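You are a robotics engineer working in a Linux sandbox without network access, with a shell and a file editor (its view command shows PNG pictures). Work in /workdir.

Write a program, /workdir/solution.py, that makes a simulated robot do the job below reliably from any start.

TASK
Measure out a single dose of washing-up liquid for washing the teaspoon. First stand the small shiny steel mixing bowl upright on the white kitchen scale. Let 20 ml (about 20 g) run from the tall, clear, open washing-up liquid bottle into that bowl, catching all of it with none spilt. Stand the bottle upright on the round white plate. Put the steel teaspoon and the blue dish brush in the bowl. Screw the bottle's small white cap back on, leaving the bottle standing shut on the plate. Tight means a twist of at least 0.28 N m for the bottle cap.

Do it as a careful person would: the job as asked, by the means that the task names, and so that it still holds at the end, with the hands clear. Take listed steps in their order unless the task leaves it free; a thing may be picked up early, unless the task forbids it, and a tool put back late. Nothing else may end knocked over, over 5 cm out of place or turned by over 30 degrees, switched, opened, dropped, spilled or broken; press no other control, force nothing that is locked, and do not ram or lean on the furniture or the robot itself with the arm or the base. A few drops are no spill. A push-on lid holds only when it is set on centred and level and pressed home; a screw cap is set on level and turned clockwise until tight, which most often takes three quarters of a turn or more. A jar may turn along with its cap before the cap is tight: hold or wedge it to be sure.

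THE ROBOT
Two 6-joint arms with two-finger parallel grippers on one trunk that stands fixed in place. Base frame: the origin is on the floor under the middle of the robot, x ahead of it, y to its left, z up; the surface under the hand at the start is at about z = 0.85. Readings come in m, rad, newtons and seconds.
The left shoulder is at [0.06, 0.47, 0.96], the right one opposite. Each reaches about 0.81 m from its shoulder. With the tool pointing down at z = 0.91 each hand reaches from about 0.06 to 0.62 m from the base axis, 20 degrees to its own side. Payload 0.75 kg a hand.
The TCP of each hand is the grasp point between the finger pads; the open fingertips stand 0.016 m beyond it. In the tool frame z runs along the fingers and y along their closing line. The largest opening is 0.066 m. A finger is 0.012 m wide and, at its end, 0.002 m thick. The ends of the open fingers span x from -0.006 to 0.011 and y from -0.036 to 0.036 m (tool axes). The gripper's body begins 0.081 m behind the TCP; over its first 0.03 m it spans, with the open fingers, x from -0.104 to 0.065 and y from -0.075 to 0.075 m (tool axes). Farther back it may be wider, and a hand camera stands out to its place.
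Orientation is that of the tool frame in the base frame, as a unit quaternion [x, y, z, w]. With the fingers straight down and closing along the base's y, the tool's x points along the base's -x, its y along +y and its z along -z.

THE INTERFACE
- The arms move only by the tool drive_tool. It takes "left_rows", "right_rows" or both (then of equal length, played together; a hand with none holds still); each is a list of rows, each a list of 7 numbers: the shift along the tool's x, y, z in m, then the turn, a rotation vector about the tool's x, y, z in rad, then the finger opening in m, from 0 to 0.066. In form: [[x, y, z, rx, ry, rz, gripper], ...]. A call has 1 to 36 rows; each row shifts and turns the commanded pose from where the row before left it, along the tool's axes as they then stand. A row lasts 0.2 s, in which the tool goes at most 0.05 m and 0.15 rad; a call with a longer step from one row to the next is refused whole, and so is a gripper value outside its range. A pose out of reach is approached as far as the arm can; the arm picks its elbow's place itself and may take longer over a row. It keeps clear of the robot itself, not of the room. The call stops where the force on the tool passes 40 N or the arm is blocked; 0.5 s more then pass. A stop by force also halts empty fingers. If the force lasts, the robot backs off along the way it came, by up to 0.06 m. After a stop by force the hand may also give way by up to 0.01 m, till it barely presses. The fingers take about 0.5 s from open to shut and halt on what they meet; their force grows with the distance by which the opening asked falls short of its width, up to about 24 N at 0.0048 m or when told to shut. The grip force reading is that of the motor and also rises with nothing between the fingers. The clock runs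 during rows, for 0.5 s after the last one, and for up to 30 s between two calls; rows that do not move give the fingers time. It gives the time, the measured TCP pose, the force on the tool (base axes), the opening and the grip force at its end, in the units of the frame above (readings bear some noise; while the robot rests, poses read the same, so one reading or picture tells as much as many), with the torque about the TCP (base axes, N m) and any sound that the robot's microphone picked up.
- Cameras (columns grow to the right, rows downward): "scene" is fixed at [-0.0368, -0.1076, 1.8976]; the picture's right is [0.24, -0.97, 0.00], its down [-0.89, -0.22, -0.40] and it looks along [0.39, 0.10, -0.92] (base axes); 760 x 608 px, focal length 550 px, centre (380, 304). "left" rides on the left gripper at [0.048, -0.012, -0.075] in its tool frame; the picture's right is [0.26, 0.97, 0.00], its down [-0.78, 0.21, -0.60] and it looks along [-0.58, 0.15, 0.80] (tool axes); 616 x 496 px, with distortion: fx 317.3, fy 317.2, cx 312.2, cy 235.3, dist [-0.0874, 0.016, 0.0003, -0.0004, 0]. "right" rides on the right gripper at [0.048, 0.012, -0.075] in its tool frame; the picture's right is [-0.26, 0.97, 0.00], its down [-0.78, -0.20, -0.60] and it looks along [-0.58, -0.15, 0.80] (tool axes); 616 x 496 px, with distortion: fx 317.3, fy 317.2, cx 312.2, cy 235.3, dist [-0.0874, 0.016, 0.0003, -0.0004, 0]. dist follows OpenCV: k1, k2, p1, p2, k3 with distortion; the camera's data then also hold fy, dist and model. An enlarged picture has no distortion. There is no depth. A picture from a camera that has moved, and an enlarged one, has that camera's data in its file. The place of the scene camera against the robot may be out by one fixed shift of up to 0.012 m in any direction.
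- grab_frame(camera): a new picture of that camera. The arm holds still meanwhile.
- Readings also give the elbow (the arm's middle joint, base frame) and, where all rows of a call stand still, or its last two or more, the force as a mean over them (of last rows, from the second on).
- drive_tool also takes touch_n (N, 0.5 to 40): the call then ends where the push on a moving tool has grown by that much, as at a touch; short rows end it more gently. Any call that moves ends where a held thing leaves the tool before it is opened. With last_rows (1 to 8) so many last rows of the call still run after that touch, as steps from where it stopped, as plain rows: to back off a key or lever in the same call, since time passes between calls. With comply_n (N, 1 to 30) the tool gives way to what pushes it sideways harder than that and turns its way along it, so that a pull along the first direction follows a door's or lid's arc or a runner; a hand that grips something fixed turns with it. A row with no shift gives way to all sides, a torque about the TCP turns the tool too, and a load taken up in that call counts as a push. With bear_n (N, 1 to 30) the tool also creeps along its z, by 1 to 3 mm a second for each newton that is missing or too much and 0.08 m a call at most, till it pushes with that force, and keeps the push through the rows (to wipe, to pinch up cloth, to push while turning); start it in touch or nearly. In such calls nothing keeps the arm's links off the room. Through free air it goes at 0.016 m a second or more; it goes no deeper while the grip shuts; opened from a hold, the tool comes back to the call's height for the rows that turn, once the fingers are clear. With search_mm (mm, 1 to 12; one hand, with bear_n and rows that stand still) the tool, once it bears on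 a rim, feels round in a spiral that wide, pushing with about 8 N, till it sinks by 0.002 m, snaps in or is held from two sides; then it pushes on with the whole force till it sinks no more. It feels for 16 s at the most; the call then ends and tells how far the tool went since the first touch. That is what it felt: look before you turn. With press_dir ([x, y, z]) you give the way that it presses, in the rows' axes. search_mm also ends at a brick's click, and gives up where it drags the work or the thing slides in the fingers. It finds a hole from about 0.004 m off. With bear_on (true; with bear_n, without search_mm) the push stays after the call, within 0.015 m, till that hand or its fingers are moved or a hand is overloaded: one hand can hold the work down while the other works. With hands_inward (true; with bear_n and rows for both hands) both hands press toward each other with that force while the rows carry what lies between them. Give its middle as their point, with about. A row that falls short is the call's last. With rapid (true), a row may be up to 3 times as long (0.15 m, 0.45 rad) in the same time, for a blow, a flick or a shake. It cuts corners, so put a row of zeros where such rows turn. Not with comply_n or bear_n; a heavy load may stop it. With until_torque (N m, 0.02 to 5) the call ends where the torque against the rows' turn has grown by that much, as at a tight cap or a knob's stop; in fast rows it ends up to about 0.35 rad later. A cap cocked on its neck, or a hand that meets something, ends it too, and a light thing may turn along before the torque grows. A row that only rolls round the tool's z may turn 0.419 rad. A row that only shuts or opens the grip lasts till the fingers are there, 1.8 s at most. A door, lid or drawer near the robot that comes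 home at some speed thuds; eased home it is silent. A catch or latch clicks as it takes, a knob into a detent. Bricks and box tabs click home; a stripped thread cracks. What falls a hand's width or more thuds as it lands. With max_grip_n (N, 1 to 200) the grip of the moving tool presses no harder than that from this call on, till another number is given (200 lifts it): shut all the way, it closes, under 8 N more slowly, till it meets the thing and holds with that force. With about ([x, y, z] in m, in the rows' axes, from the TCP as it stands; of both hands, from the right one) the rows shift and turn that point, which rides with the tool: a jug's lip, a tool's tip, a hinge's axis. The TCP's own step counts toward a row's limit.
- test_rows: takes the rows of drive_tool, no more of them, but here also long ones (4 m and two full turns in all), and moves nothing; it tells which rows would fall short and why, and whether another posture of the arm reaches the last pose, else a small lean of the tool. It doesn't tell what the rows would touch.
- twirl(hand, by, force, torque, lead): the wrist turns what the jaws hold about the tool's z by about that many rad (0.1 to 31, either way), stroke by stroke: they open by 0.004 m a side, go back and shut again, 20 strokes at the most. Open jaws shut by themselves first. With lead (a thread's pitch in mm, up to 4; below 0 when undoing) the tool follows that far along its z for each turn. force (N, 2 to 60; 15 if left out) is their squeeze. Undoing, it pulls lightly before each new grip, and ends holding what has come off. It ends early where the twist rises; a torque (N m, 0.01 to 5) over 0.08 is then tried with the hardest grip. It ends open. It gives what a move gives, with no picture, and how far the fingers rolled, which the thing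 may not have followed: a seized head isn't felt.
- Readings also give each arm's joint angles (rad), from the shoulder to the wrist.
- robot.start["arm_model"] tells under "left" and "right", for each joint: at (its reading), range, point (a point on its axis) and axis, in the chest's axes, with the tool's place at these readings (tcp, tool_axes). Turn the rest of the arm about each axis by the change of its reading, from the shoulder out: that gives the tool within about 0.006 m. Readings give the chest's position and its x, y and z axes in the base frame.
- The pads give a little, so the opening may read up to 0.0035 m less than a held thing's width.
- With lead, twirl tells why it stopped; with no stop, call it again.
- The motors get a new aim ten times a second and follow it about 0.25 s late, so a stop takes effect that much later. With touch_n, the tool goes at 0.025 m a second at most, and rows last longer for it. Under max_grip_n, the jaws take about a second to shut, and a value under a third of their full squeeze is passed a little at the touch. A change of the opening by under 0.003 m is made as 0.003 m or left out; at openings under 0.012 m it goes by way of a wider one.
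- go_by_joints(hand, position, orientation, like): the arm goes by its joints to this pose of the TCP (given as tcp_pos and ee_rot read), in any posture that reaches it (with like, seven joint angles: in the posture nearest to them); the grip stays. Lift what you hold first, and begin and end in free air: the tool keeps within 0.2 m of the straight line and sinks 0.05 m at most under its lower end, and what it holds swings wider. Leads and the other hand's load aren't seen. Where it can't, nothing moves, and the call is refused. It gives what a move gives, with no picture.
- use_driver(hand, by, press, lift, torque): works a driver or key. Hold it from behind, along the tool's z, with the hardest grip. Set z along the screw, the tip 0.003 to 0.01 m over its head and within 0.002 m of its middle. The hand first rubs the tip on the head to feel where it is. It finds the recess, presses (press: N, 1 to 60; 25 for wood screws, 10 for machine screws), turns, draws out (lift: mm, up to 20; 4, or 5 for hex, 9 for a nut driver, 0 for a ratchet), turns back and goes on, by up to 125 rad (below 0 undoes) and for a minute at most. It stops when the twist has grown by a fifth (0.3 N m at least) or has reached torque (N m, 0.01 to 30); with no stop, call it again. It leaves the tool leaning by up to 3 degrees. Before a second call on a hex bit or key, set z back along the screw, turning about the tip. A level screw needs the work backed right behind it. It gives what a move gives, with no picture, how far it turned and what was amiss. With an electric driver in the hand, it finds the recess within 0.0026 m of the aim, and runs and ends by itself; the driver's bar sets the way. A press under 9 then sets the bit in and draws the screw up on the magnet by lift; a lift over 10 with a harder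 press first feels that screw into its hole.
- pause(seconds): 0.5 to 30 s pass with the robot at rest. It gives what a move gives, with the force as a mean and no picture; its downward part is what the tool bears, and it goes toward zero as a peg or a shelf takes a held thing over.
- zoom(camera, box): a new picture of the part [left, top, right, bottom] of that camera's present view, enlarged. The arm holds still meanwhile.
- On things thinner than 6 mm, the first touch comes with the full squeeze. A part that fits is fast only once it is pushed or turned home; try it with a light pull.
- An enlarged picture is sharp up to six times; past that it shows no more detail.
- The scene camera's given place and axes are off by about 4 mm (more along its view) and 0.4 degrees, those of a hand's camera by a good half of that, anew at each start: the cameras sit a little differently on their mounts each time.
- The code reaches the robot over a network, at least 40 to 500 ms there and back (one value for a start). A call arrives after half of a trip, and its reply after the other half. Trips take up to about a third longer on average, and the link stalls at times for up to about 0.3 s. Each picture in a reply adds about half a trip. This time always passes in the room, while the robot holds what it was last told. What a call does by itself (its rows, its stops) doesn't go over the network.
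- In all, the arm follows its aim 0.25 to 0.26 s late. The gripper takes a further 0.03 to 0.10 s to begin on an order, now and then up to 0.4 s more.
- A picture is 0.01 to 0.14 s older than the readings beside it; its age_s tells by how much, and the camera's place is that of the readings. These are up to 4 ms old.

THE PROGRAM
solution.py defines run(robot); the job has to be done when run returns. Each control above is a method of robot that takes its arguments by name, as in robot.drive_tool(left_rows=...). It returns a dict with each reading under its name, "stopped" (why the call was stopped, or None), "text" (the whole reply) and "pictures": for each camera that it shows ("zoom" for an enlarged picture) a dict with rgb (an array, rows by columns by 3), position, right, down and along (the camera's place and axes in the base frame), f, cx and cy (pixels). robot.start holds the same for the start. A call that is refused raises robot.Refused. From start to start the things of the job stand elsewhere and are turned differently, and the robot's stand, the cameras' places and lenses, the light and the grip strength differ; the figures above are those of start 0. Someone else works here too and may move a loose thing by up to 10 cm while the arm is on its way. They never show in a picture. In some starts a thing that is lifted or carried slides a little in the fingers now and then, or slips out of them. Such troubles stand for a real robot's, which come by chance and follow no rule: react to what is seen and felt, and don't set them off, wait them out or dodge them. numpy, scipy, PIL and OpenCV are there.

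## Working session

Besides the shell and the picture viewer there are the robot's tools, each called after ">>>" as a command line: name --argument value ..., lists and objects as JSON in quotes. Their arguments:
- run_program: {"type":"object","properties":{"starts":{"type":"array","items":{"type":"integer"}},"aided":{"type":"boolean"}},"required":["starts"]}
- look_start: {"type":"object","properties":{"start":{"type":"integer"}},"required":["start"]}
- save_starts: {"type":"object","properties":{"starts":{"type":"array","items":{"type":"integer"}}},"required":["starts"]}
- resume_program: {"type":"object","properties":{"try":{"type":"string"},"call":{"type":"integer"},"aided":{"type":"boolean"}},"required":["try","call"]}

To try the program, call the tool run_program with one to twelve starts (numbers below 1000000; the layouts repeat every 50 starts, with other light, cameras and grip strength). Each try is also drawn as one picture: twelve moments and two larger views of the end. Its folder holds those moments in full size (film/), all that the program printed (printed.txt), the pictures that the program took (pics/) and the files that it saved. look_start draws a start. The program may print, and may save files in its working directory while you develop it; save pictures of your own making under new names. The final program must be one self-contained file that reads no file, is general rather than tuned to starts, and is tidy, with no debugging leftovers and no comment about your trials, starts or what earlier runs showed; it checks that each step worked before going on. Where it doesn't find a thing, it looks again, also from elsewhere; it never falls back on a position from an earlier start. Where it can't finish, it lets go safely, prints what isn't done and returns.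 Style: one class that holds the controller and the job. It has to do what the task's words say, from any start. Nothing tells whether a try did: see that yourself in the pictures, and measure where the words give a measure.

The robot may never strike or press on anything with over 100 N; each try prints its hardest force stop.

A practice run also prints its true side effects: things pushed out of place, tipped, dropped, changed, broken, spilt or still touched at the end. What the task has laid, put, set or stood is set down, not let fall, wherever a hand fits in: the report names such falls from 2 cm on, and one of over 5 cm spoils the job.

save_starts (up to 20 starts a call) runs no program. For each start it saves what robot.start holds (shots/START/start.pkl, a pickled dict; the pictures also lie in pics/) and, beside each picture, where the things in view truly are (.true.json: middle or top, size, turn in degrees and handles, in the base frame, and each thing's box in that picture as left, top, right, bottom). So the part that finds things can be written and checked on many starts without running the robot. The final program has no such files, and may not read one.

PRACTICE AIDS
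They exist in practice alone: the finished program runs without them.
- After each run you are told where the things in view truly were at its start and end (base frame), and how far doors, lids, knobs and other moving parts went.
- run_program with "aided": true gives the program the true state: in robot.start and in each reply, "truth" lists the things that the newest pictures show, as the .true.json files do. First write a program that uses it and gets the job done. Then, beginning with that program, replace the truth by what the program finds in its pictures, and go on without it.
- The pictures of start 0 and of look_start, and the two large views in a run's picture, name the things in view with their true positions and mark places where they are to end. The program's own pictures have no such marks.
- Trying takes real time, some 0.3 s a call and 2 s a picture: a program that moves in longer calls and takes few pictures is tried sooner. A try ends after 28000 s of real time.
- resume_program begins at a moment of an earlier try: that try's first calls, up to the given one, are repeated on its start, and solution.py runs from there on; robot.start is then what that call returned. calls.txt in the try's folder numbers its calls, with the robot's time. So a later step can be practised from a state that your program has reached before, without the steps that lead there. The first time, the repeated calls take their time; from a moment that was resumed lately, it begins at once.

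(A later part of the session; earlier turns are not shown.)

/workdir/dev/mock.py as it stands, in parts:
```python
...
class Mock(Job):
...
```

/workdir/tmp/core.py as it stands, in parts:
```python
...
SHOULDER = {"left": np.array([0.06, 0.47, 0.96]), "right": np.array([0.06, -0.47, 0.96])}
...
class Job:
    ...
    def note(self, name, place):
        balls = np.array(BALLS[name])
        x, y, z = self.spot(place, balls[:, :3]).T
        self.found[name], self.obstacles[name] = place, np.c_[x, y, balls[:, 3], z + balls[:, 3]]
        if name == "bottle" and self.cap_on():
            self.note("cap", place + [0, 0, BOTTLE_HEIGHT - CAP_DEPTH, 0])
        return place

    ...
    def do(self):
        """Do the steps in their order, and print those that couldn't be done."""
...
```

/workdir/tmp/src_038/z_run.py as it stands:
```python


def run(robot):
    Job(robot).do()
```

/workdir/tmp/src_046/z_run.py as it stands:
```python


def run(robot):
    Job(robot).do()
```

```bash
cd /workdir; grep -h "search_mm" runs/0[23]*_start*/log.txt | sed 's/.*first touch//' | cut -c1-40 | tr '\n' ' '; grep -l HELDCAP runs/02[4-9]*_start*/log.txt | wc -l;  grep -A16 "MOUTH" runs/046_start211/log.txt | cut -c1-190;  grep -A14 "MOUTH" runs/046_start213/log.txt | cut -c1-190
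```

```text
: [-0.0019, -0.0012, -0.0063] : [0.0003, -0.0003, -0.0035] ; stops so  : [0.0002, 0.0016, -0.0162] : [0.0029, 0.002, -0.0161] : [0.002, 0.0009, -0.0164] : [-0.0002, -0.0004, -0.002] ; stops so  : [0.0, -0.0006, -0.0012] ; stops so far : [0.0019, 0.0022, -0.0155] : [0.0015, 0.0022, -0.0164] : [0.0039, 0.002, -0.0183] : [0.0016, 0.0019, -0.0163] : [0.0024, 0.0021, -0.0162] : [0.0036, 0.0038, -0.0167] ; stops so f : [0.003, 0.004, -0.0179] : [0.0047, 0.004, -0.0068] : [0.0038, 0.0001, -0.0182] ; stops so f 48
[340 523.6 r999] MOUTH rough [ 0.3897 -0.2523  1.149 ] standing [ 0.3914 -0.252   0.856  -1.0971] found [ 0.3888 -0.2508  1.149 ] off [2.8 0.2]  v340_right.pkl
[340 523.6 r999]    TRUTH [('bottle', [[0.386, -0.251, 1.003], -61.0, 0], True), ('cap', [[0.355, -0.248, 1.19], 84.0, 2], True)]
[341 525.5 r1001]   drive 4 r p [ 0.3879 -0.2496  1.182 ] err [-0.6  1.2  0. ] [-0.1  0.1 -0.2] q [ 0.59  0.26  0.8  -0.    2.08 -2.84] F [-17.4, -10.6, -17.4] T [0.32, -0.32, 0.01] gap 0.03
[342 526.2 r1002]   drive 1 r p [ 0.3883 -0.2517  1.1764] err [-0.3 -0.8  2.4] [-0.2  0.2  0.3] q [ 0.59  0.24  0.85 -0.    2.06 -2.85] F [19.0, 13.9, 17.2] T [-0.3, 0.34, -0.07] gap 0.0319 
[343 527.1 r1003]   drive 1 r p [ 0.3881 -0.2519  1.1764] err [-0.9 -1.5  2.5] [ 0.1 -0.2  0.2] q [ 0.59  0.24  0.85 -0.    2.06 -2.85] F [15.2, 9.7, 12.9] T [-0.21, 0.32, -0.04] gap 0.0319 
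[344 527.9 r1005]   drive 1 r p [ 0.3877 -0.251   1.1761] err [-1.3 -0.6  1.8] [ 0.  -0.4  0.1] q [ 0.59  0.23  0.86 -0.    2.05 -2.85] F [19.9, 12.1, 16.9] T [-0.2, 0.39, 0.1] gap 0.0319 22
[345 528.7 r1006]   drive 1 r p [ 0.3875 -0.251   1.1737] err [-1.5 -0.4 -0.3] [-0.2 -0.  -0. ] q [ 0.59  0.23  0.87 -0.    2.04 -2.84] F [18.7, 13.3, 17.0] T [-0.25, 0.41, 0.01] gap 0.0319 
[346 529.5 r1007]   drive 1 r p [ 0.3886 -0.2509  1.1741] err [-0.6 -0.3  0.9] [-0.1 -0.1 -0.2] q [ 0.59  0.23  0.87 -0.    2.03 -2.84] F [3.5, 3.8, -2.1] T [-0.19, 0.1, 0.0] gap 0.0319 22
[347 530.4 r1008]   drive 1 r p [ 0.3871 -0.252   1.1729] err [-1.5 -1.3  2. ] [ 0.3 -0.3 -0.1] q [ 0.59  0.21  0.9  -0.    2.02 -2.84] F [18.3, 13.5, 16.1] T [-0.29, 0.36, -0.02] gap 0.0319
[348 531.2 r1009]   drive 1 r p [ 0.3867 -0.2522  1.1701] err [-1.9 -1.4  2.2] [ 0.2 -0.2 -0.1] q [ 0.59  0.21  0.92 -0.    2.   -2.84] F [18.4, 12.4, 14.8] T [-0.26, 0.36, -0.07] gap 0.0319
[349 532.1 r1010]   drive 1 r p [ 0.3862 -0.2531  1.1683] err [-2.4 -2.3  3.4] [ 0.3 -0.4 -0.1] q [ 0.59  0.2   0.95 -0.    1.99 -2.84] F [17.5, 13.3, 15.9] T [-0.24, 0.39, -0.05] gap 0.0319
[350 532.9 r1012]   drive 1 r p [ 0.3862 -0.2532  1.1683] err [-2.4 -2.4  6.4] [ 0.6 -0.8 -0.1] q [ 0.59  0.19  0.95 -0.    1.98 -2.84] F [15.8, 10.8, 16.7] T [-0.23, 0.36, -0.07] gap 0.0319
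[351 533.7 r1013]   drive 1 r p [ 0.3859 -0.2535  1.1681] err [-2.7 -2.7  9.2] [ 0.8 -1.2 -0.1] q [ 0.59  0.18  0.97 -0.    1.97 -2.84] F [15.2, 10.7, 19.9] T [-0.19, 0.37, -0.05] gap 0.0319
[352 540.1 r1023]    call drive_tool {'bear_n': 8, 'search_mm': 6} stopped: stopped in row 1 (right hand): it sank and bears again, or is held from two sides; the commanded pos | the right t
[352 540.1 r1023] ROLL 0.00 q6 -2.84 Tz 0.00 left 0.06 p [ 0.3881 -0.2515  1.151 ] gap 0.0319
[352 540.1 r1023] REGRIP
[354 542.1 r1026]   fingers 0.0479 r p [ 0.3883 -0.2519  1.1512]  q [ 0.58  0.13  1.11  0.    1.84 -2.84] F [4.1, 1.3, 1.1] T [0.1, 0.01, 0.05] gap 0.0479 0
[378 596.0 r1043] MOUTH rough [ 0.3988 -0.2404  1.149 ] standing [ 0.3992 -0.2413  0.856   2.0801] found [ 0.4    -0.2371  1.149 ] off [3.  7.9]  v378_right.pkl
[378 596.0 r1043]    TRUTH [('bottle', [[0.397, -0.245, 1.003], 118.0, 1], True), ('cap', [[0.363, -0.245, 1.191], 99.0, 0], True)]
[379 597.9 r1045]   drive 4 r p [ 0.3989 -0.2388  1.183 ] err [-0.3 -1.4 -0.5] [ 0.1 -0.1 -0.2] q [ 0.6   0.34  0.67  0.    2.13 -2.84] F [-20.3, -13.2, -21.3] T [0.19, -0.43, -0.02] gap 0.0
[380 598.7 r1046]   drive 1 r p [ 0.3996 -0.2384  1.1764] err [ 0.4 -1.   0.9] [ 0.1 -0.2 -0.2] q [ 0.6   0.32  0.73 -0.    2.09 -2.84] F [21.5, 14.8, 19.8] T [-0.15, 0.43, 0.01] gap 0.0315 
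[381 599.8 r1048]   drive 1 r p [ 0.3985 -0.2376  1.1763] err [-1.1 -0.7  1.7] [ 0.1 -0.2  0. ] q [ 0.6   0.31  0.74 -0.    2.09 -2.84] F [12.1, 7.1, 8.5] T [0.01, 0.09, -0.01] gap 0.0315 28
[382 600.7 r1049]   drive 1 r p [ 0.3978 -0.2372  1.1779] err [-1.8 -0.3  2.9] [ 0.2 -0.   0.1] q [ 0.6   0.32  0.72  0.    2.1  -2.84] F [-20.1, -12.8, -21.5] T [0.22, -0.46, -0.04] gap 0.0
[383 601.6 r1050]   drive 1 r p [ 0.3997 -0.2359  1.1735] err [ 0.1  1.1 -1.1] [0.1 0.1 0.1] q [ 0.6   0.32  0.74  0.    2.08 -2.84] F [5.8, 6.4, 11.1] T [-0.21, 0.47, 0.03] gap 0.0315 27
[384 602.4 r1051]   drive 1 r p [ 0.399  -0.2367  1.1739] err [-0.4  0.5 -1. ] [-0.1  0.2  0.2] q [ 0.6   0.32  0.74  0.    2.09 -2.84] F [-17.3, -12.4, -20.2] T [0.33, -0.34, 0.04] gap 0.03
[385 603.2 r1053]   drive 1 r p [ 0.3994 -0.2378  1.1754] err [-0.  -0.5  0.5] [-0.1 -0.1  0. ] q [ 0.6   0.32  0.73 -0.    2.09 -2.84] F [-18.5, -12.9, -20.4] T [0.32, -0.33, 0.12] gap 0.03
[386 604.1 r1054]   drive 1 r p [ 0.3987 -0.2391  1.1737] err [-0.9 -1.4  1.6] [ 0.  -0.1 -0.3] q [ 0.6   0.31  0.76 -0.    2.08 -2.84] F [20.9, 16.2, 19.0] T [-0.16, 0.42, -0.04] gap 0.0315
[387 604.9 r1055]   drive 1 r p [ 0.3986 -0.2393  1.1724] err [-1.  -1.7  3.3] [ 0.  -0.4 -0.3] q [ 0.6   0.3   0.78 -0.01  2.06 -2.84] F [20.4, 15.2, 19.4] T [-0.17, 0.43, -0.03] gap 0.0315
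[388 605.9 r1057]   drive 1 r p [ 0.3989 -0.2393  1.1694] err [-0.7 -1.7  3.2] [ 0.  -0.3 -0.3] q [ 0.6   0.29  0.8  -0.01  2.05 -2.84] F [20.6, 14.6, 18.2] T [-0.18, 0.38, -0.01] gap 0.0315
[389 606.7 r1058]   drive 1 r p [ 0.3982 -0.2398  1.1696] err [-1.3 -2.2  6.3] [ 0.2 -0.6 -0.3] q [ 0.6   0.28  0.82 -0.01  2.03 -2.84] F [20.5, 13.8, 19.9] T [-0.21, 0.41, -0.02] gap 0.0315
[390 607.5 r1059]   drive 1 r p [ 0.3969 -0.2406  1.1692] err [-2.5 -3.1  8.9] [ 0.5 -1.1 -0.3] q [ 0.6   0.26  0.84 -0.01  2.01 -2.84] F [19.0, 13.5, 21.8] T [-0.13, 0.39, 0.02] gap 0.0315 
[391 612.6 r1066]    call drive_tool {'bear_n': 8, 'search_mm': 6} stopped: stopped in row 1 (right hand): it sank and bears again, or is held from two sides; the commanded pos | the right t
```

```bash
cd /workdir; cat tmp/fall2.py | head -30; cat > tmp/a.py <<'E'
import os; os.environ['ONLY']='stand_bowl put_spoon_in put_brush_in'
from dev.mock import *
class M(Mock):
    def stand_bowl(s):
        super().stand_bowl()
        if not hasattr(s,'done'): s.done=1; s.rep.append('bowl %s'%((s.found['bowl']-s.found['scale'])[:2]*1e3).round()); s.note('bowl',s.found['bowl']+[*s.d,0,0]); s.note('bottle',s.found['plate']+[0,0,.006,0])
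def one(i):
    o=[]
    for d in ((0,0),(0.012,-0.012),(0.02,-0.02),(-0.01,0)):
        s=M(i); s.d=d; s.do(); o.append(' '.join(r.split(' r')[0] for r in s.rep if r.startswith(('spoon+','brush+','FAIL')+(() if o else ('bowl ',)))))
    return '%d %s '%(i,s.W['scale'][:2])+' | '.join(o)
if __name__=='__main__':
    from multiprocessing import Pool
    L=[i for i in range(40) if np.hypot(*(Mock(i).W['scale'][:2]-SHOULDER['left'][:2]))>0.655]
    with Pool(2) as p: print('\n'.join(p.map(one,L)))
E
./py tmp/a.py 2>&1 | cut -c1-220
```

```text
from dev.mock import *
from multiprocessing import Pool
def one(i):
    s=Mock(i); out=[]
    ch=s.choose
    def choose(h,options,*a,**k):
        options=list(options); q,poses=ch(h,options,*a,**k)
        if s.target=='spoon' and s.stepname=='put_spoon_in' and not out:
            p,R=poses[-1]; sp=s.found['spoon']; L=s.about_z(sp[3]).T; path=s.trace(h,poses,q)
            z=L@R[:,2]; out.append('rel %s yaw %4.0f r%.3f lean%3.0f cant%3.0f x%3.0f el%.2f %.2f room %2.0f brush %s'%((sp-s.found['scale'])[:2].round(3),sp[3]/DEG,s.apart(sp,SHOULDER['left']),np.degrees(np.arcsin(z[0])),np.degrees(np.arcsin(R[2,1])),1e3*(L@(p+.008*R[:,2]-sp[:3]))[0],q[2],path[-1][2],1e3*s.clearance(h,path,a[0]),(s.found['brush']-s.found['scale'])[:2].round(2)))
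        if s.target=='bowl' and s.holds(h)=='spoon':
            path=s.trace(h,poses,q); b=s.body(h,path[-1])[:len(s.load[h])]; out.append('z%.0f low%.0f'%(1e3*(b[:,2]-.868).mean(),1e3*(b[:,2]-b[:,3]-.868).min()))
        return q,poses
    s.choose=choose
    for st in (s.survey,s.stand_bowl): s.attempt(st)
    s.weight=170; s.attempt(s.put_spoon_in)
    return '%2d %s '%(i,s.found['scale'][:2].round(2))+' '.join(out)+' '.join(r for r in s.rep if r.startswith('FAIL'))
if __name__=='__main__':
    with Pool(2) as p:
        for r in p.imap(one,range(40)): print(r,flush=True)
1 [0.618 0.07 ] bowl [ 0. -0.] spoon+13mm z56 brush+6mm z86 | spoon+7mm z56 brush+16mm z98 | spoon+2mm z58 brush+14mm z98 | spoon+5mm z48 brush+2mm z82
7 [0.618 0.12 ] bowl [ 0. -0.] spoon+7mm z45 brush+0mm z81 | spoon+20mm z62 brush+7mm z88 | spoon+17mm z62 brush+4mm z84 | spoon+0mm z40 brush+0mm z81
10 [0.568 0.02 ] bowl [ 0. -0.] spoon+15mm z57 brush+4mm z84 | spoon+14mm z60 brush+4mm z84 | spoon+8mm z60 brush+16mm z98 | spoon+0mm z38 brush+2mm z82
11 [0.618 0.07 ] bowl [-0. 16.] spoon+6mm z44 brush+2mm z82 | spoon+7mm z51 brush+6mm z86 | spoon+7mm z52 brush+16mm z98 | spoon+8mm z44 brush+2mm z82
13 [0.618 0.07 ] bowl [ 0. -0.] spoon+2mm z57 brush+0mm z81 | spoon+6mm z64 brush+5mm z87 | spoon+7mm z65 brush+25mm z110 | spoon+8mm z54 brush+2mm z83
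16 [0.618 0.07 ] bowl [ 0. -0.] spoon+8mm z59 brush+5mm z86 | spoon+8mm z65 brush+17mm z99 | spoon+4mm z65 brush+25mm z110 | spoon+10mm z59 brush+4mm z85
18 [0.568 0.02 ] bowl [ 0. -0.] spoon+15mm z57 brush+4mm z84 | spoon+14mm z60 brush+4mm z84 | spoon+8mm z60 brush+16mm z98 | spoon+4mm z44 brush+2mm z82
22 [0.618 0.12 ] bowl [ 0. -0.] spoon+7mm z52 brush+1mm z82 | spoon+9mm z57 brush+2mm z83 | spoon+7mm z57 brush+10mm z90 | spoon+10mm z52 brush+1mm z82
25 [0.568 0.02 ] bowl [ 0. -0.] spoon+20mm z62 brush+7mm z88 | spoon+7mm z62 brush+4mm z84 | spoon+10mm z67 brush+11mm z94 | spoon+18mm z60 brush+1mm z81
26 [0.618 0.12 ] bowl [ 0. -0.] spoon+7mm z52 brush+1mm z82 | spoon+9mm z57 brush+7mm z88 | spoon+7mm z57 brush+7mm z88 | spoon+10mm z52 brush+1mm z82
27 [0.618 0.12 ] bowl [ 0. -0.] spoon+3mm z43 brush+0mm z81 | spoon+16mm z58 brush+9mm z90 | spoon+17mm z62 brush+4mm z84 | spoon+3mm z43 brush+0mm z81
34 [0.618 0.07 ] bowl [ 0. -0.] spoon+13mm z59 brush+5mm z86 | spoon+10mm z65 brush+17mm z99 | spoon+16mm z72 brush+25mm z110 | spoon+15mm z58 brush+4mm z85
39 [0.618 0.12 ] bowl [ 0. -0.] spoon+7mm z52 brush+1mm z82 | spoon+9mm z57 brush+7mm z88 | spoon+7mm z57 brush+7mm z88 | spoon+10mm z52 brush+1mm z82
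```

```bash
cd /workdir && cat mk.sh && wc -l src/*.py && diff -r src tmp/src_046 && echo same; ls runs | tail -15
```

```text
#!/bin/bash
cd /workdir; cat src/[a-y]_*.py > tmp/core.py
if [ -n "$1" ]; then cat tmp/core.py dev/hooks.py dev/$1.py > solution.py; else cat tmp/core.py src/z_run.py > solution.py; fi
python3 -m py_compile solution.py && wc -l solution.py
  144 src/a_head.py
  389 src/b_motion.py
  264 src/c_camera.py
  121 src/d_edges.py
  155 src/d_finding.py
   96 src/e_handling.py
  537 src/f_job.py
    4 src/z_run.py
 1710 total
same
044_start171
044_start178
045_start183
046_start200
046_start202
046_start204
046_start207
046_start208
046_start210
046_start211
046_start213
046_start214
046_start217
046_start220
046_start222
```

```bash
cd /workdir && cat src/a_head.py src/b_motion.py
```

```text
"""Dose 20 g of washing-up liquid into the bowl on the scale, add spoon and brush, and cap the bottle on the plate."""
import contextlib
import itertools

import cv2
import numpy as np
from scipy.optimize import least_squares
from scipy.sparse.csgraph import dijkstra
from scipy.spatial.transform import Rotation

UP = np.array([0.0, 0.0, 1.0])
DEG = np.pi / 180
HANDS = ("left", "right")

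# The arms: shoulders, link lengths, joint directions and joint ranges.
SHOULDER = {"left": np.array([0.06, 0.47, 0.96]), "right": np.array([0.06, -0.47, 0.96])}
SIDE = {"left": 1, "right": -1}
SIGN = {"left": np.array([-1.0, 1, 1, -1, 1, -1]), "right": np.ones(6)}
UPPER_ARM, UPPER_BEND, FOREARM, HAND = np.hypot(0.3, 0.06), np.arctan2(0.06, 0.3), 0.3, 0.2
LOWEST = np.array([-3.054, -1.815, 0.035, -3.054, -1.832, -3.054])
HIGHEST = np.array([3.054, 1.221, 3.106, 3.054, 2.199, 3.054])
OPEN = 0.066
HOUSING = [[0, -0.055, -0.092, 0.024], [0, 0.055, -0.092, 0.024], [0, 0, -0.11, 0.04], [0, 0, -0.16, 0.04],
           [0.045, 0, -0.095, 0.03], [-0.07, 0, -0.105, 0.036]]

# Heights and sizes of the things, in m.
COUNTER, HEADROOM = 0.85, 1.55
PAN_HEIGHT, DISPLAY = 0.018, np.array([-0.104, 0.0, 0.018])
PLATE_RADIUS, PLATE_FLOOR = 0.0995, 0.006
BOWL_RADIUS = 0.103
BOWL_INSIDE = np.array([[0.0, 0.044, 0.066, 0.082, 0.092, 0.098, 0.105], [0.002, 0.003, 0.016, 0.036, 0.06, 0.1, 0.1]])
BOTTLE_HEIGHT, CAP_DEPTH = 0.293, 0.017
DOSE, TIGHT = 20, 0.28

# Balls (x, y, z, radius) that fill each thing, in its own frame: on what it stands, x along its length.
BALLS = {
    "scale": [[x, y, -0.042, 0.06] for x in (-0.07, 0.034) for y in (-0.028, 0.028)],
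    "plate": [[0, 0, -0.08, 0.1]],
    "bowl": [[across * np.cos(a), across * np.sin(a), z, radius] for across, z, radius, count in
             ((0.1, 0.096, 0.004, 36), (0.088, 0.05, 0.008, 18), (0.062, 0.016, 0.008, 12))
             for a in np.arange(count) * 2 * np.pi / count],
    "bottle": [[x, 0, z, 0.023] for x in (-0.02, 0.02) for z in np.arange(0.023, 0.23, 0.033)]
              + [[0, 0, 0.245, 0.025], [0, 0, 0.278, 0.015]],
    "cap": [[0, 0, 0.017, 0.017], [0, 0, 0.033, 0.011]],
    "spoon": [[x, 0, 0.0105 + 0.1 * x, 0.004] for x in np.arange(-0.067, 0.03, 0.012)]
             + [[0.045, -0.006, 0.008, 0.008], [0.045, 0.006, 0.008, 0.008], [0.064, 0, 0.008, 0.005]],
    "brush": [[x, 0, 0.021 + 0.11 * x, 0.01] for x in np.arange(-0.115, 0.08, 0.0125)]
              + [[0.1 + x, y, z, 0.008] for x, y in ((0.017, 0), (0, 0.017), (0, -0.017), (-0.017, 0)) for z in (0.008, 0.031)],
}

# For each thing: the height of its middle, how far around it a picture has to reach, how far its edges move as it turns.
FRAMES = {"scale": (0.018, 0.17, 0.09), "plate": (0.02, 0.135, 0), "bowl": (0.1, 0.14, 0), "bottle": (0.16, 0.14, 0.018),
          "cap": (0.02, 0.05, 0), "spoon": (0.008, 0.1, 0.055), "brush": (0.02, 0.16, 0.1)}
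# The turn after which it looks the same, the grain at which it is searched for, and the fit that makes it certain in a search.
PERIODS = {"scale": 2 * np.pi, "plate": 1e-9, "bowl": 1e-9, "bottle": np.pi, "cap": 1e-9, "spoon": 2 * np.pi, "brush": 2 * np.pi}
GRAINS = {"scale": 0.003, "plate": 0.004, "bowl": 0.003, "bottle": 0.002, "cap": 0.0017, "spoon": 0.002, "brush": 0.004}
CERTAIN = {"scale": 0.4, "plate": 0.48, "bowl": 0.42, "bottle": 0.46, "cap": 0.53, "spoon": 0.46, "brush": 0.5}
# So much less is enough where it was last seen.
EXPECTED = 0.09
# The finger gaps between which it is held.
GAPS = {"bowl": (0.0015, 0.016), "bottle": (0.032, 0.047), "neck": (0.007, 0.032), "cap": (0.026, 0.036),
        "spoon": (0.001, 0.014), "brush": (0.008, 0.028)}
# For each handle: where it is taken, how high the fingertips stay, the best lean of the hand, and the fingers' opening.
HANDLES = {"spoon": (-0.04, 0, 30 * DEG, 0.025), "brush": (-0.01, 0.007, -20 * DEG, 0.045)}

# What the cameras look for. BODIES are stacks of ovals (height, half length, half width), of which the silhouette shows.
# RINGS (x, y, z, radius) and OUTLINES (x, half width, z) are sharp edges.
BODIES = {
    "bottle": [[0, 0.001, 0.001], [0, 0.0404, 0.0205], [0.008, 0.0422, 0.0216], [0.06, 0.0428, 0.0225], [0.12, 0.0415, 0.022],
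               [0.16, 0.0403, 0.0213], [0.195, 0.0385, 0.0202], [0.23, 0.034, 0.0185], [0.255, 0.0259, 0.017],
               [0.2756, 0.0142, 0.0142], [0.292, 0.0132, 0.0132]],
    "cap": [[0, 0.001, 0.001], [0, 0.0165, 0.0165], [0.023, 0.016, 0.016]],
}
RINGS = {"scale": [[-0.104, -0.055, 0.02, 0.009]], "plate": [[0, 0, 0.019, 0.0992]],
         "bowl": [[0, 0, 0.099, 0.103], [0, 0, 0.099, 0.098]], "bottle": [[0, 0, 0.292, 0.0118]],
         "mouth": [[0, 0, 0, 0.0124], [0, 0, -0.019, 0.0124]], "cap": [[0, 0, 0.0227, 0.0163], [0, 0, 0.0414, 0.0105]],
         "brush": [[0.104, 0, 0.032, 0.0205]]}
OUTLINES = {
    "scale": [[[-0.128, 0, 0.017], [-0.128, 0.065, 0.017], [-0.122, 0.079, 0.017], [-0.108, 0.085, 0.017], [0.072, 0.085, 0.017],
               [0.086, 0.079, 0.017], [0.092, 0.065, 0.017], [0.092, 0, 0.017]],
              [[-0.116, 0, 0.018], [-0.116, 0.03, 0.018], [-0.092, 0.03, 0.018], [-0.092, 0, 0.018]]],
    "spoon": [[[-0.0705, 0, 0.002], [-0.0685, 0.0034, 0.002], [-0.065, 0.0041, 0.0023], [-0.03, 0.0032, 0.0065],
               [0, 0.002, 0.011], [0.015, 0.002, 0.013], [0.022, 0.0027, 0.011], [0.026, 0.0065, 0.01], [0.032, 0.0117, 0.0095],
               [0.04, 0.0142, 0.009], [0.047, 0.0144, 0.009], [0.056, 0.0126, 0.009], [0.064, 0.0084, 0.01],
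               [0.068, 0.004, 0.01], [0.069, 0, 0.01]]],
    "brush": [[[-0.123, 0, 0.007], [-0.121, 0.0057, 0.007], [-0.114, 0.0105, 0.006], [-0.06, 0.0122, 0.009],
               [-0.03, 0.0112, 0.0145], [0, 0.009, 0.02], [0.035, 0.0074, 0.028], [0.07, 0.0087, 0.032], [0.086, 0.01, 0.032]]],
}
OUTLINES["upturned spoon"] = [[[x, y, 0.0145 - z - 0.065 * x] for x, y, z in OUTLINES["spoon"][0]]]

# The back and the right end of the counter are taken up: posts (x, y, radius, height), seen from the scale.
TAKEN = ([(0.265, y, 0.1, 0.095) for y in np.arange(-0.6, 0.7, 0.1)] + [(0.45, y, 0.13, 0.35) for y in np.arange(-0.9, 0.8, 0.15)]
         + [(0.06, -0.7, 0.07, 0.1), (0.06, -0.82, 0.07, 0.1), (0.26, -0.75, 0.12, 0.28), (0.3, 0.52, 0.15, 0.18)])
FRONT_EDGE, FREE_DEPTH = -0.268, 0.06
# One post that covers the whole counter and all on it, and the middles (y) of the strips in which it is seen enlarged.
WHOLE_COUNTER, STRIPS = (5.25, 0, 5, COUNTER + 0.3), (-0.48, 0.48, -0.16, 0.16)

# The digits 0 to 9 of the scale's display: how much ink lies in each of 8 by 5 cells.
DIGITS = np.array([list(map(int, digit)) for digit in (
    "1797167276940589404994049850586828517961", "1692087920329200292002920019201394388877",
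    "2798277287310670039302950295007833498877", "1798277286210660178101585110498727828972",
    "0059001990055911819154191967984449300191", "5889476210752208999443068000498627738971",
    "0698258264841109799397068850495827717971", "7789944367001930057001930049100670007600",
    "2798277176850663878158376940498606838982", "1797177286940588506949879011485628528971")]) / 9

# The map of the counter: one cell a millimetre, rows toward the robot, columns to its right.
MAP_CORNER, MAP_SHAPE, CELL = np.array([0.80, 0.70]), (560, 1400), 0.001

# How far the cameras and the joints' zeros may be out: scene camera (turn, shift), then for
# each hand its six joints and its camera's mount (turn, shift).
SPREAD = np.r_[[0.007] * 3, [0.008] * 3,
               np.tile([0.013, 0.006, 0.008, 0.042, 0.035, 0.038] + [0.003] * 3 + [0.002] * 3, 2)]

# The outlines of the open fingertips in the left hand's picture (the right one's is its mirror
# image) when the camera sits as given, and their middles in the tool frame.
TIP_OUTLINES = np.array([[[122.1, 147.1], [211.3, 139.0], [209.0, 170.1], [167.6, 248.7]],
                         [[420.0, 301.9], [403.5, 215.8], [416.4, 190.4], [484.1, 228.1]]])
TIP_MIDDLES = np.array([[0.005, -0.036, 0.003], [0.005, 0.036, 0.003]])


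class Job:
    """The controller of the two arms and the job that they do."""

    def __init__(self, robot):
        self.robot = robot
        self.reading = dict(robot.start)
        self.cameras = {name: self.view(name, picture) for name, picture in robot.start["pictures"].items()}
        self.errors = np.zeros(len(SPREAD))
        self.sightings = []
        self.tips = {}
        self.marks = None
        self.shapes = {}
        self.command = {hand: self.read_joints(hand) for hand in HANDS}
        self.in_step = {hand: True for hand in HANDS}
        self.trim = {hand: np.zeros((2, 6)) for hand in HANDS}
        self.grip = {hand: OPEN for hand in HANDS}
        self.load = {hand: np.zeros((0, 4)) for hand in HANDS}
        self.obstacles = {"shoulders": [(x, y, 0.08, z + 0.03) for x, y, z in SHOULDER.values()]}
        self.found = {}
        self.held = {}
        self.taken_at = {}
        self.empty_weight = self.weight = self.plate_home = None
        self.cap_tight = False

    # ------------------------------------------------------------------ geometry

    @staticmethod
    def turn(vector):
        return Rotation.from_rotvec(vector).as_matrix()

    @staticmethod
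    def turn_vector(matrix):
        return Rotation.from_matrix(matrix).as_rotvec()

    @staticmethod
    def about_y(angle):
        c, s = np.cos(angle), np.sin(angle)
        return np.array([[c, 0, s], [0, 1, 0], [-s, 0, c]])

    @staticmethod
    def about_z(angle):
        c, s = np.cos(angle), np.sin(angle)
        return np.array([[c, -s, 0], [s, c, 0], [0, 0, 1]])

    @staticmethod
    def heading(angle):
        return np.array([np.cos(angle), np.sin(angle), 0.0])

    @staticmethod
    def bearing(vector):
        return np.arctan2(vector[1], vector[0])

    @staticmethod
    def wrap(angle, period=2 * np.pi):
        return (angle + period / 2) % period - period / 2

    @staticmethod
    def at_height(point, z):
        return np.array([point[0], point[1], z])

    @staticmethod
    def apart(a, b):
        return float(np.hypot(a[0] - b[0], a[1] - b[1]))

    def tool(self, azimuth, pitch, roll=0.0):
        """Tool axes with the fingers along the azimuth, pitched down; without roll the camera is underneath."""
        return self.about_z(azimuth) @ self.about_y(np.pi / 2 + pitch) @ self.about_z(roll)

    # ------------------------------------------------------------------ the arm's model

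    def links(self, hand, q):
        """Elbow, wrist, TCP and tool axes at the joint angles q."""
        q = q * SIGN[hand]
        swing = self.about_z(q[0])
        elbow = SHOULDER[hand] + UPPER_ARM * swing @ self.about_y(q[1] + UPPER_BEND)[:, 2]
        axes = swing @ self.about_y(q[1] + q[2])
        wrist = elbow + FOREARM * axes[:, 2]
        axes = axes @ self.about_z(q[3]) @ self.about_y(q[4]) @ self.about_z(q[5])
        return elbow, wrist, wrist + HAND * axes[:, 2], axes

    def forward(self, hand, q):
        return self.links(hand, q)[2:]

    def postures(self, hand, point, axes, margin=0.03):
        """The joint angles, at most two sets, that bring the tool to a pose."""
        wrist = point - HAND * axes[:, 2] - SHOULDER[hand]
        far = np.linalg.norm(wrist)
        if not 0.1 < far < UPPER_ARM + FOREARM - 0.0005:
            return []
        swing, slant = self.bearing(wrist), np.arccos(wrist[2] / far)
        upper = slant - np.arccos((UPPER_ARM ** 2 + far ** 2 - FOREARM ** 2) / (2 * UPPER_ARM * far)) - UPPER_BEND
        fore = slant + np.arccos((FOREARM ** 2 + far ** 2 - UPPER_ARM ** 2) / (2 * FOREARM * far))
        rest = (self.about_z(swing) @ self.about_y(fore)).T @ axes
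        first, bend = np.arctan2(rest[1, 2], rest[0, 2]), np.arccos(np.clip(rest[2, 2], -1, 1))
        last = np.arctan2(rest[2, 1], -rest[2, 0])
        wrists = ((first, bend, last), (self.wrap(first + np.pi), -bend, self.wrap(last + np.pi)))
        both = [np.array([swing, upper, fore - upper, *angles]) * SIGN[hand] for angles in wrists]
        return [q for q in both if self.slack(hand, q) > margin]

    def slack(self, hand, q):
        """How far the nearest joint is from the end of its range."""
        read = q - self.zeros(hand)
        return min((read - LOWEST).min(), (HIGHEST - read).min())

    def zeros(self, hand, errors=None):
        """What has to be added to the joint readings to give the true angles."""
        first = 6 + 12 * HANDS.index(hand)
        return (self.errors if errors is None else errors)[first:first + 6]

    def read_joints(self, hand):
        return np.array(self.reading[hand + "_joint angles"], float)[[0, 1, 3, 4, 5, 6]]

    def joints(self, hand):
        return self.read_joints(hand) + self.zeros(hand)

    def pose(self, hand):
        """Where the tool truly is."""
        point, axes = self.forward(hand, self.joints(hand))
        return point + self.reading[hand + "_tcp_pos"] - self.forward(hand, self.read_joints(hand))[0], axes

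    def gap(self, hand):
        return self.reading[hand + "_finger_gap"]

    def holds(self, hand):
        return self.held[hand][0] if hand in self.held else None

    def play(self, hand, q):
        """How far each joint stays off its command when it was last moved upward (row 0) or downward (row 1)."""
        elbow, wrist, point, _ = self.links(hand, q)
        outward = self.heading(q[0] * SIGN[hand][0])
        torque = outward @ (8.1 * elbow + 9.2 * wrist + 3.1 * point - 20.4 * SHOULDER[hand])
        usual = [[-2, 1.6 * torque - 6.5, -3, -3.6, -5, -4], [3, 4.2 * torque + 15, 14, 3.9, 5, 4]]
        return np.array(usual) / 1000 + self.trim[hand]

    # ------------------------------------------------------------------ paths

    def trace(self, hand, poses, q=None, step=0.02, turn=0.1):
        """Joint angles, one set a row, along straight lines through the poses; None if the arm can't follow."""
        q = self.joints(hand) if q is None else q
        start, path = self.forward(hand, q), []
        for point, axes in poses:
            twist = self.turn_vector(start[1].T @ axes)
            count = int(max(np.linalg.norm(point - start[0]) / step, np.linalg.norm(twist) / turn)) + 1
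            for share in np.arange(1, count + 1) / count:
                choices = self.postures(hand, start[0] + share * (point - start[0]), start[1] @ self.turn(share * twist), 0.01)
                if not choices:
                    return None
                nearest = min(choices, key=lambda choice: np.abs(choice - q).max())
                if np.abs(nearest - q).max() > 0.9:
                    return None
                path += self.sweep(q, nearest, 0.2)
                q = nearest
            start = point, axes
        return path

    @staticmethod
    def sweep(start, end, step=0.1):
        """Joint angles, one set a row, along a straight line in joint space."""
        count = int(np.abs((end - start) / step).max()) + 1
        return [start + (end - start) * (k + 1) / count for k in range(count)]

    def gripper(self, hand):
        """Balls (x, y, z, radius) in the tool frame that fill what is held, the fingertips and the rest of the hand."""
        half = max(self.grip[hand], 0.01) / 2
        fingers = [[0.002, side * (half + out), z, radius] for out, z, radius in
                   ((0.002, 0.01, 0.007), (0.008, -0.02, 0.012), (0.016, -0.05, 0.018)) for side in (-1, 1)]
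        return np.vstack([self.load[hand], fingers, HOUSING])

    def body(self, hand, q):
        """Balls that fill the gripper and the forearm at the joint angles q."""
        elbow, wrist, point, axes = self.links(hand, q)
        balls = self.gripper(hand)
        balls[:, :3] = point + balls[:, :3] @ axes.T
        return np.vstack([balls, np.c_[np.linspace(wrist, elbow, 6), np.full(6, 0.04)]])

    def clearances(self, hand, path, touch=()):
        """At each posture of a path, the room between the arm and the counter, the things and the other arm.

        The fingertips and what they hold may touch the things named."""
        balls = np.array([self.body(hand, q) for q in path])
        x, y, z, radius = np.moveaxis(balls, -1, 0)
        rooms = {"counter": z - COUNTER, "ceiling": HEADROOM - z}
        for name, posts in self.obstacles.items():
            a, b, across, top = np.transpose(posts)[:, :, None, None]
            rooms[name] = np.sqrt((np.sqrt((x - a) ** 2 + (y - b) ** 2) - across).clip(0) ** 2 + (z - top).clip(0) ** 2).min(0)
        other = HANDS[1 - HANDS.index(hand)]
        for k, ball in enumerate(self.body(other, self.joints(other))):
            rooms[k] = np.linalg.norm(balls[..., :3] - ball[:3], axis=2) - ball[3] - 0.02
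        for name in set(touch) & set(rooms):
            rooms[name][:, :2 + len(self.load[hand])] = np.inf
        return (np.min(list(rooms.values()), axis=0) - radius).min(1)

    def clearance(self, hand, path, touch=()):
        return self.clearances(hand, path, touch).min()

    def spills(self, hand, path):
        """Whether a path tips the open bottle too far."""
        return self.holds(hand) == "bottle" and any(self.forward(hand, q)[1][2] @ self.held[hand][2][:, 2] < 0.85 for q in path)

    def choose(self, hand, options, touch=(), suits=None, from_here=False):
        """The best of the options (cost, poses) that the arm can follow: the posture to begin in, and the poses."""
        here, best = self.joints(hand), (np.inf, None, None)
        for cost, poses in sorted(options, key=lambda option: option[0]):
            if cost >= best[0]:
                break
            for q in [here] if from_here else self.postures(hand, *poses[0]):
                path = self.trace(hand, poses, q, 0.03, 0.2) if suits is None or suits(q) else None
                if path is None:
                    continue
                room = self.clearance(hand, path, touch)
                slack, elbow = min(self.slack(hand, step) for step in path), min(step[2] for step in path)
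                total = (cost + 60 * max(0.018 - room, 0) + 4 * max(0.15 - slack, 0) + 3 * max(0.85 - elbow, 0)
                         + (0.15 if hand in self.held else 0.03) * np.abs(q - here).max())
                if room > 0.002 and elbow > 0.4 and total < best[0]:
                    best = total, q, poses
        if best[1] is None:
            raise RuntimeError(f"the {hand} arm has no way to do it")
        return best[1:]

    def can(self, hand, options, *more):
        """Whether the arm can follow one of the options."""
        try:
            return bool(self.choose(hand, options, *more))
        except RuntimeError:
            return False

    def waypoints(self, hand, start, goal, count):
        """Postures that a way between two postures might go through: withdrawn, raised and scattered ones."""
        nodes, chance = [], np.random.default_rng(count)
        for q in (start, goal):
            point, axes = self.forward(hand, q)
            inward = -self.heading(self.bearing(point - SHOULDER[hand]))
            for shift in (0.05 * UP, 0.1 * UP + 0.05 * inward, -0.05 * axes[:, 2], 0.03 * UP - 0.1 * axes[:, 2],
                          0.06 * UP + 0.14 * inward):
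                nodes += (self.trace(hand, [(point + shift, axes)], q, 0.05) or [])[-1:]
        for share in chance.uniform(-0.2, 1.2, count).clip(0, 1):
            bend = chance.uniform([-0.7, -0.8, -0.9, -0.3, -0.5, 0], [0.7, 0.15, 0.5, 0.3, 0.5, 0])
            q = start + share * (goal - start) + chance.uniform(0.2, (count / 90) ** 0.4) * bend
            if self.holds(hand) == "bottle":
                axes = self.tool(q[0] * SIGN[hand][0] + chance.normal(0, 0.7), 0)
                nodes += self.postures(hand, self.links(hand, q)[1] + HAND * axes[:, 2], axes)
            else:
                nodes.append(q)
        return nodes

    def route(self, hand, goal, count=90):
        """The shortest free path to a posture through a net of waypoints."""
        start = self.joints(hand)
        nodes = np.array([start, goal, *self.waypoints(hand, start, goal, count)])
        room = np.array([min(self.clearance(hand, [q]), 0.035) * (self.slack(hand, q) > 0) for q in nodes])
        room[2:][(room[2:] < max(min(0.03, *room[:2]), 0.003)) | (nodes[2:, 2] < min(0.85, *nodes[:2, 2]) - 0.1)] = -np.inf
        pace = np.array([0.06, 0.06, 0.07, 0.13, 0.12, 0.14]) * (0.7 if len(self.load[hand]) else 1)
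        changes = np.abs(nodes[:, None] - nodes)
        cost = 3 + np.linalg.norm(changes / pace, axis=2)
        cost[np.isinf(room)] = cost[:, np.isinf(room)] = 0
        wrist_straightens = np.outer(nodes[:, 4], nodes[:, 4]) < 0.1 * changes[..., 4] + 0.01
        cost[wrist_straightens & (changes[..., 3] > 1.2 * changes[..., 4] + 0.05)] = 0
        free = {}
        for _ in range(5 * count):
            before = dijkstra(cost, indices=0, return_predecessors=True)[1]
            if before[1] < 0:
                break
            way = [1]
            while way[0]:
                way.insert(0, before[way[0]])
            for a, b in zip(way, way[1:]):
                if (a, b) not in free:
                    path = self.sweep(nodes[a], nodes[b], pace)
                    ends = np.minimum(room[a] + 0.003 * np.arange(len(path)), room[b] + 0.003 * np.arange(len(path))[::-1])
                    if self.spills(hand, path) or (self.clearances(hand, path) < np.minimum(ends - 0.004, 0.03)).any():
                        cost[a, b] = cost[b, a] = 0
                        break
                    free[a, b] = path
            else:
                return [q for edge in zip(way, way[1:]) for q in free[edge]]
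        if count > 300:
            raise RuntimeError(f"the {hand} arm has no free way")
        return self.route(hand, goal, 2 * count)

    # ------------------------------------------------------------------ moving

    def ask(self, control, **arguments):
        reply = getattr(self.robot, control)(**arguments)
        self.reading.update(reply)
        return reply

    def rows(self, hand, start, end):
        """The rows that take the commanded pose from one set of joint angles to another."""
        (point, axes), (to_point, to_axes) = self.forward(hand, start), self.forward(hand, end)
        shift, twist = axes.T @ (to_point - point), self.turn_vector(axes.T @ to_axes)
        if np.linalg.norm(shift) < 0.049 and np.linalg.norm(twist) < 0.148:
            return [[*map(float, shift), *map(float, twist), float(self.grip[hand])]]
        return self.rows(hand, start, (start + end) / 2) + self.rows(hand, (start + end) / 2, end)

    def drive(self, hand, path, free=True, caution=1.0, after=None):
        """Follow a path of true joint angles, commanding past each joint's play. In free air, learn that play."""
        if not self.in_step[hand]:
            self.fall_in_step(hand)
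        last = self.read_joints(hand) if after is None else after - self.zeros(hand)
        begin, behind, rows = last, last - self.command[hand], []
        moved = np.zeros(6)
        for q in path:
            aim = q - self.zeros(hand)
            change, play = aim - last, self.play(hand, q)
            behind = behind + (np.where(change > 0, *play) - behind) * caution * (1 - np.exp(-np.abs(change) / 0.002))
            moved = np.where(change * moved >= 0, moved + change, change)
            command = np.clip(aim - behind, LOWEST + 0.002, HIGHEST - 0.002)
            rows += self.rows(hand, self.command[hand], command)
            self.command[hand], last = command, aim
        for first in range(0, len(rows), 36):
            stopped = self.ask("drive_tool", **{hand + "_rows": rows[first:first + 36]})["stopped"]
            if stopped:
                self.in_step[hand] = False
                return stopped
        if free:
            now = self.read_joints(hand)
            miss = now - self.command[hand] - np.where(moved > 0, *self.play(hand, path[-1]))
            for joint in np.nonzero((np.abs(moved) > 0.003) & (np.abs(now - begin) > 0.002))[0]:
                self.trim[hand][int(moved[joint] < 0), joint] += 0.6 * np.clip(miss[joint], -0.02, 0.02)
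        return None

    def fall_in_step(self, hand):
        """After a stop the commanded pose is unknown: command one outright that leaves the arm where it is."""
        read = self.read_joints(hand)
        command = np.clip(read - self.play(hand, read).mean(0), LOWEST + 0.01, HIGHEST - 0.01)
        point, axes = self.forward(hand, command)
        self.ask("go_by_joints", hand=hand, position=point.tolist(), like=np.insert(command, 2, 0).tolist(),
                 orientation=Rotation.from_matrix(axes).as_quat().tolist())
        self.command[hand], self.in_step[hand] = command, True

    def settle(self, hand, point, axes, within=0.0015):
        """Take out what is left of the tool's error, sparing the sticky shoulder where the other joints can do it."""
        def error(pose):
            return np.r_[point - pose[0], 0.12 * self.turn_vector(axes @ pose[1].T)]

        for _ in range(8):
            off = error(self.pose(hand))
            if np.linalg.norm(off[:3]) < within and np.linalg.norm(off[3:]) < 1.3 * within:
                return
            q = self.joints(hand)
            here = error(self.forward(hand, q))
            slopes = np.array([here - error(self.forward(hand, q + 1e-4 * joint)) for joint in np.eye(6)]).T / 1e-4
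            effort = np.array([0.02, 0.03, 0.03, 0.02, 0.02, 0.02])
            change = np.linalg.solve(slopes.T @ slopes + np.diag(effort ** 2), slopes.T @ off)
            if abs(change[1]) < 0.005:
                effort[1] = 10
                change = np.linalg.solve(slopes.T @ slopes + np.diag(effort ** 2), slopes.T @ off)
            if self.drive(hand, [q + change], caution=0.85):
                return

    def line(self, hand, poses, step):
        path = self.trace(hand, poses, step=step)
        if path is None:
            raise RuntimeError(f"the {hand} arm can't follow its line")
        return path

    def follow(self, hand, path, free=True, after=None):
        """Drive along a path, and tell whether that went in one go.

        A nearly straight arm reads its joints' friction as a great force, so there it goes on after a stop by force."""
        for stops in range(6):
            stopped = self.drive(hand, path, free, after=after)
            if not stopped:
                return stops == 0
            q = self.joints(hand)
            if "force" not in stopped or q[2] > 0.95:
                break
            nearest = np.abs(path - q).max(1).argmin()
            path, after = self.sweep(q, path[nearest], 0.02) + path[nearest + 1:], None
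        raise RuntimeError(f"the {hand} arm was {stopped}")

    def move(self, hand, *poses, step=0.012, within=None, free=True):
        """Take the tool along straight lines through the poses."""
        self.follow(hand, self.line(hand, poses, step), free)
        if within:
            self.settle(hand, *poses[-1], within)

    def lower(self, hand, point, axes, above, below, within=0.003):
        """Let the tool down in steps, from above a point to below it, until something bears it. Tells whether something does."""
        self.move(hand, (point + above * UP, axes), within=within)
        path, heights = [self.joints(hand)] + self.line(hand, [(point - below * UP, axes)], 0.003), []
        for last, q in zip(path, path[1:]):
            if not self.follow(hand, [q], False, last):
                heights = []
            heights.append(self.pose(hand)[0][2])
            lag = heights[-1] - self.forward(hand, q)[0][2]
            if len(heights) > 2 and heights[-3] - heights[-1] < 0.0018 and lag > 0.0035:
                return True
        return False

    def roll(self, hand, angle, **options):
        """Turn the tool about its fingers from wherever it is commanded to be."""
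        count = int(abs(angle) / 0.1) + 1
        self.in_step[hand] = False
        self.ask("drive_tool", **{hand + "_rows": [[0, 0, 0, 0, 0, angle / count, self.grip[hand]]] * count}, **options)

    def travel(self, hand, goal):
        """Take the arm to a posture through free air."""
        self.follow(hand, self.route(hand, goal))
        if np.abs(self.joints(hand) - goal)[3:].max() > 0.3:
            self.in_step[hand] = False
            self.follow(hand, self.route(hand, goal))

    def fingers(self, hand, opening):
        self.grip[hand] = float(np.clip(opening, 0, OPEN))
        self.ask("drive_tool", **{hand + "_rows": [[0, 0, 0, 0, 0, 0, self.grip[hand]]] * 2})

    def park(self, hand):
        """Hold the hand beside its shoulder, out of the scene camera's way."""
        point = np.array([0.2, 0.63 * SIDE[hand], 1.16])
        goal = self.postures(hand, point, self.tool(0.85 * SIDE[hand], 90 * DEG))[0]
        if np.abs(self.joints(hand) - goal).max() > 0.15:
            self.travel(hand, goal)
```

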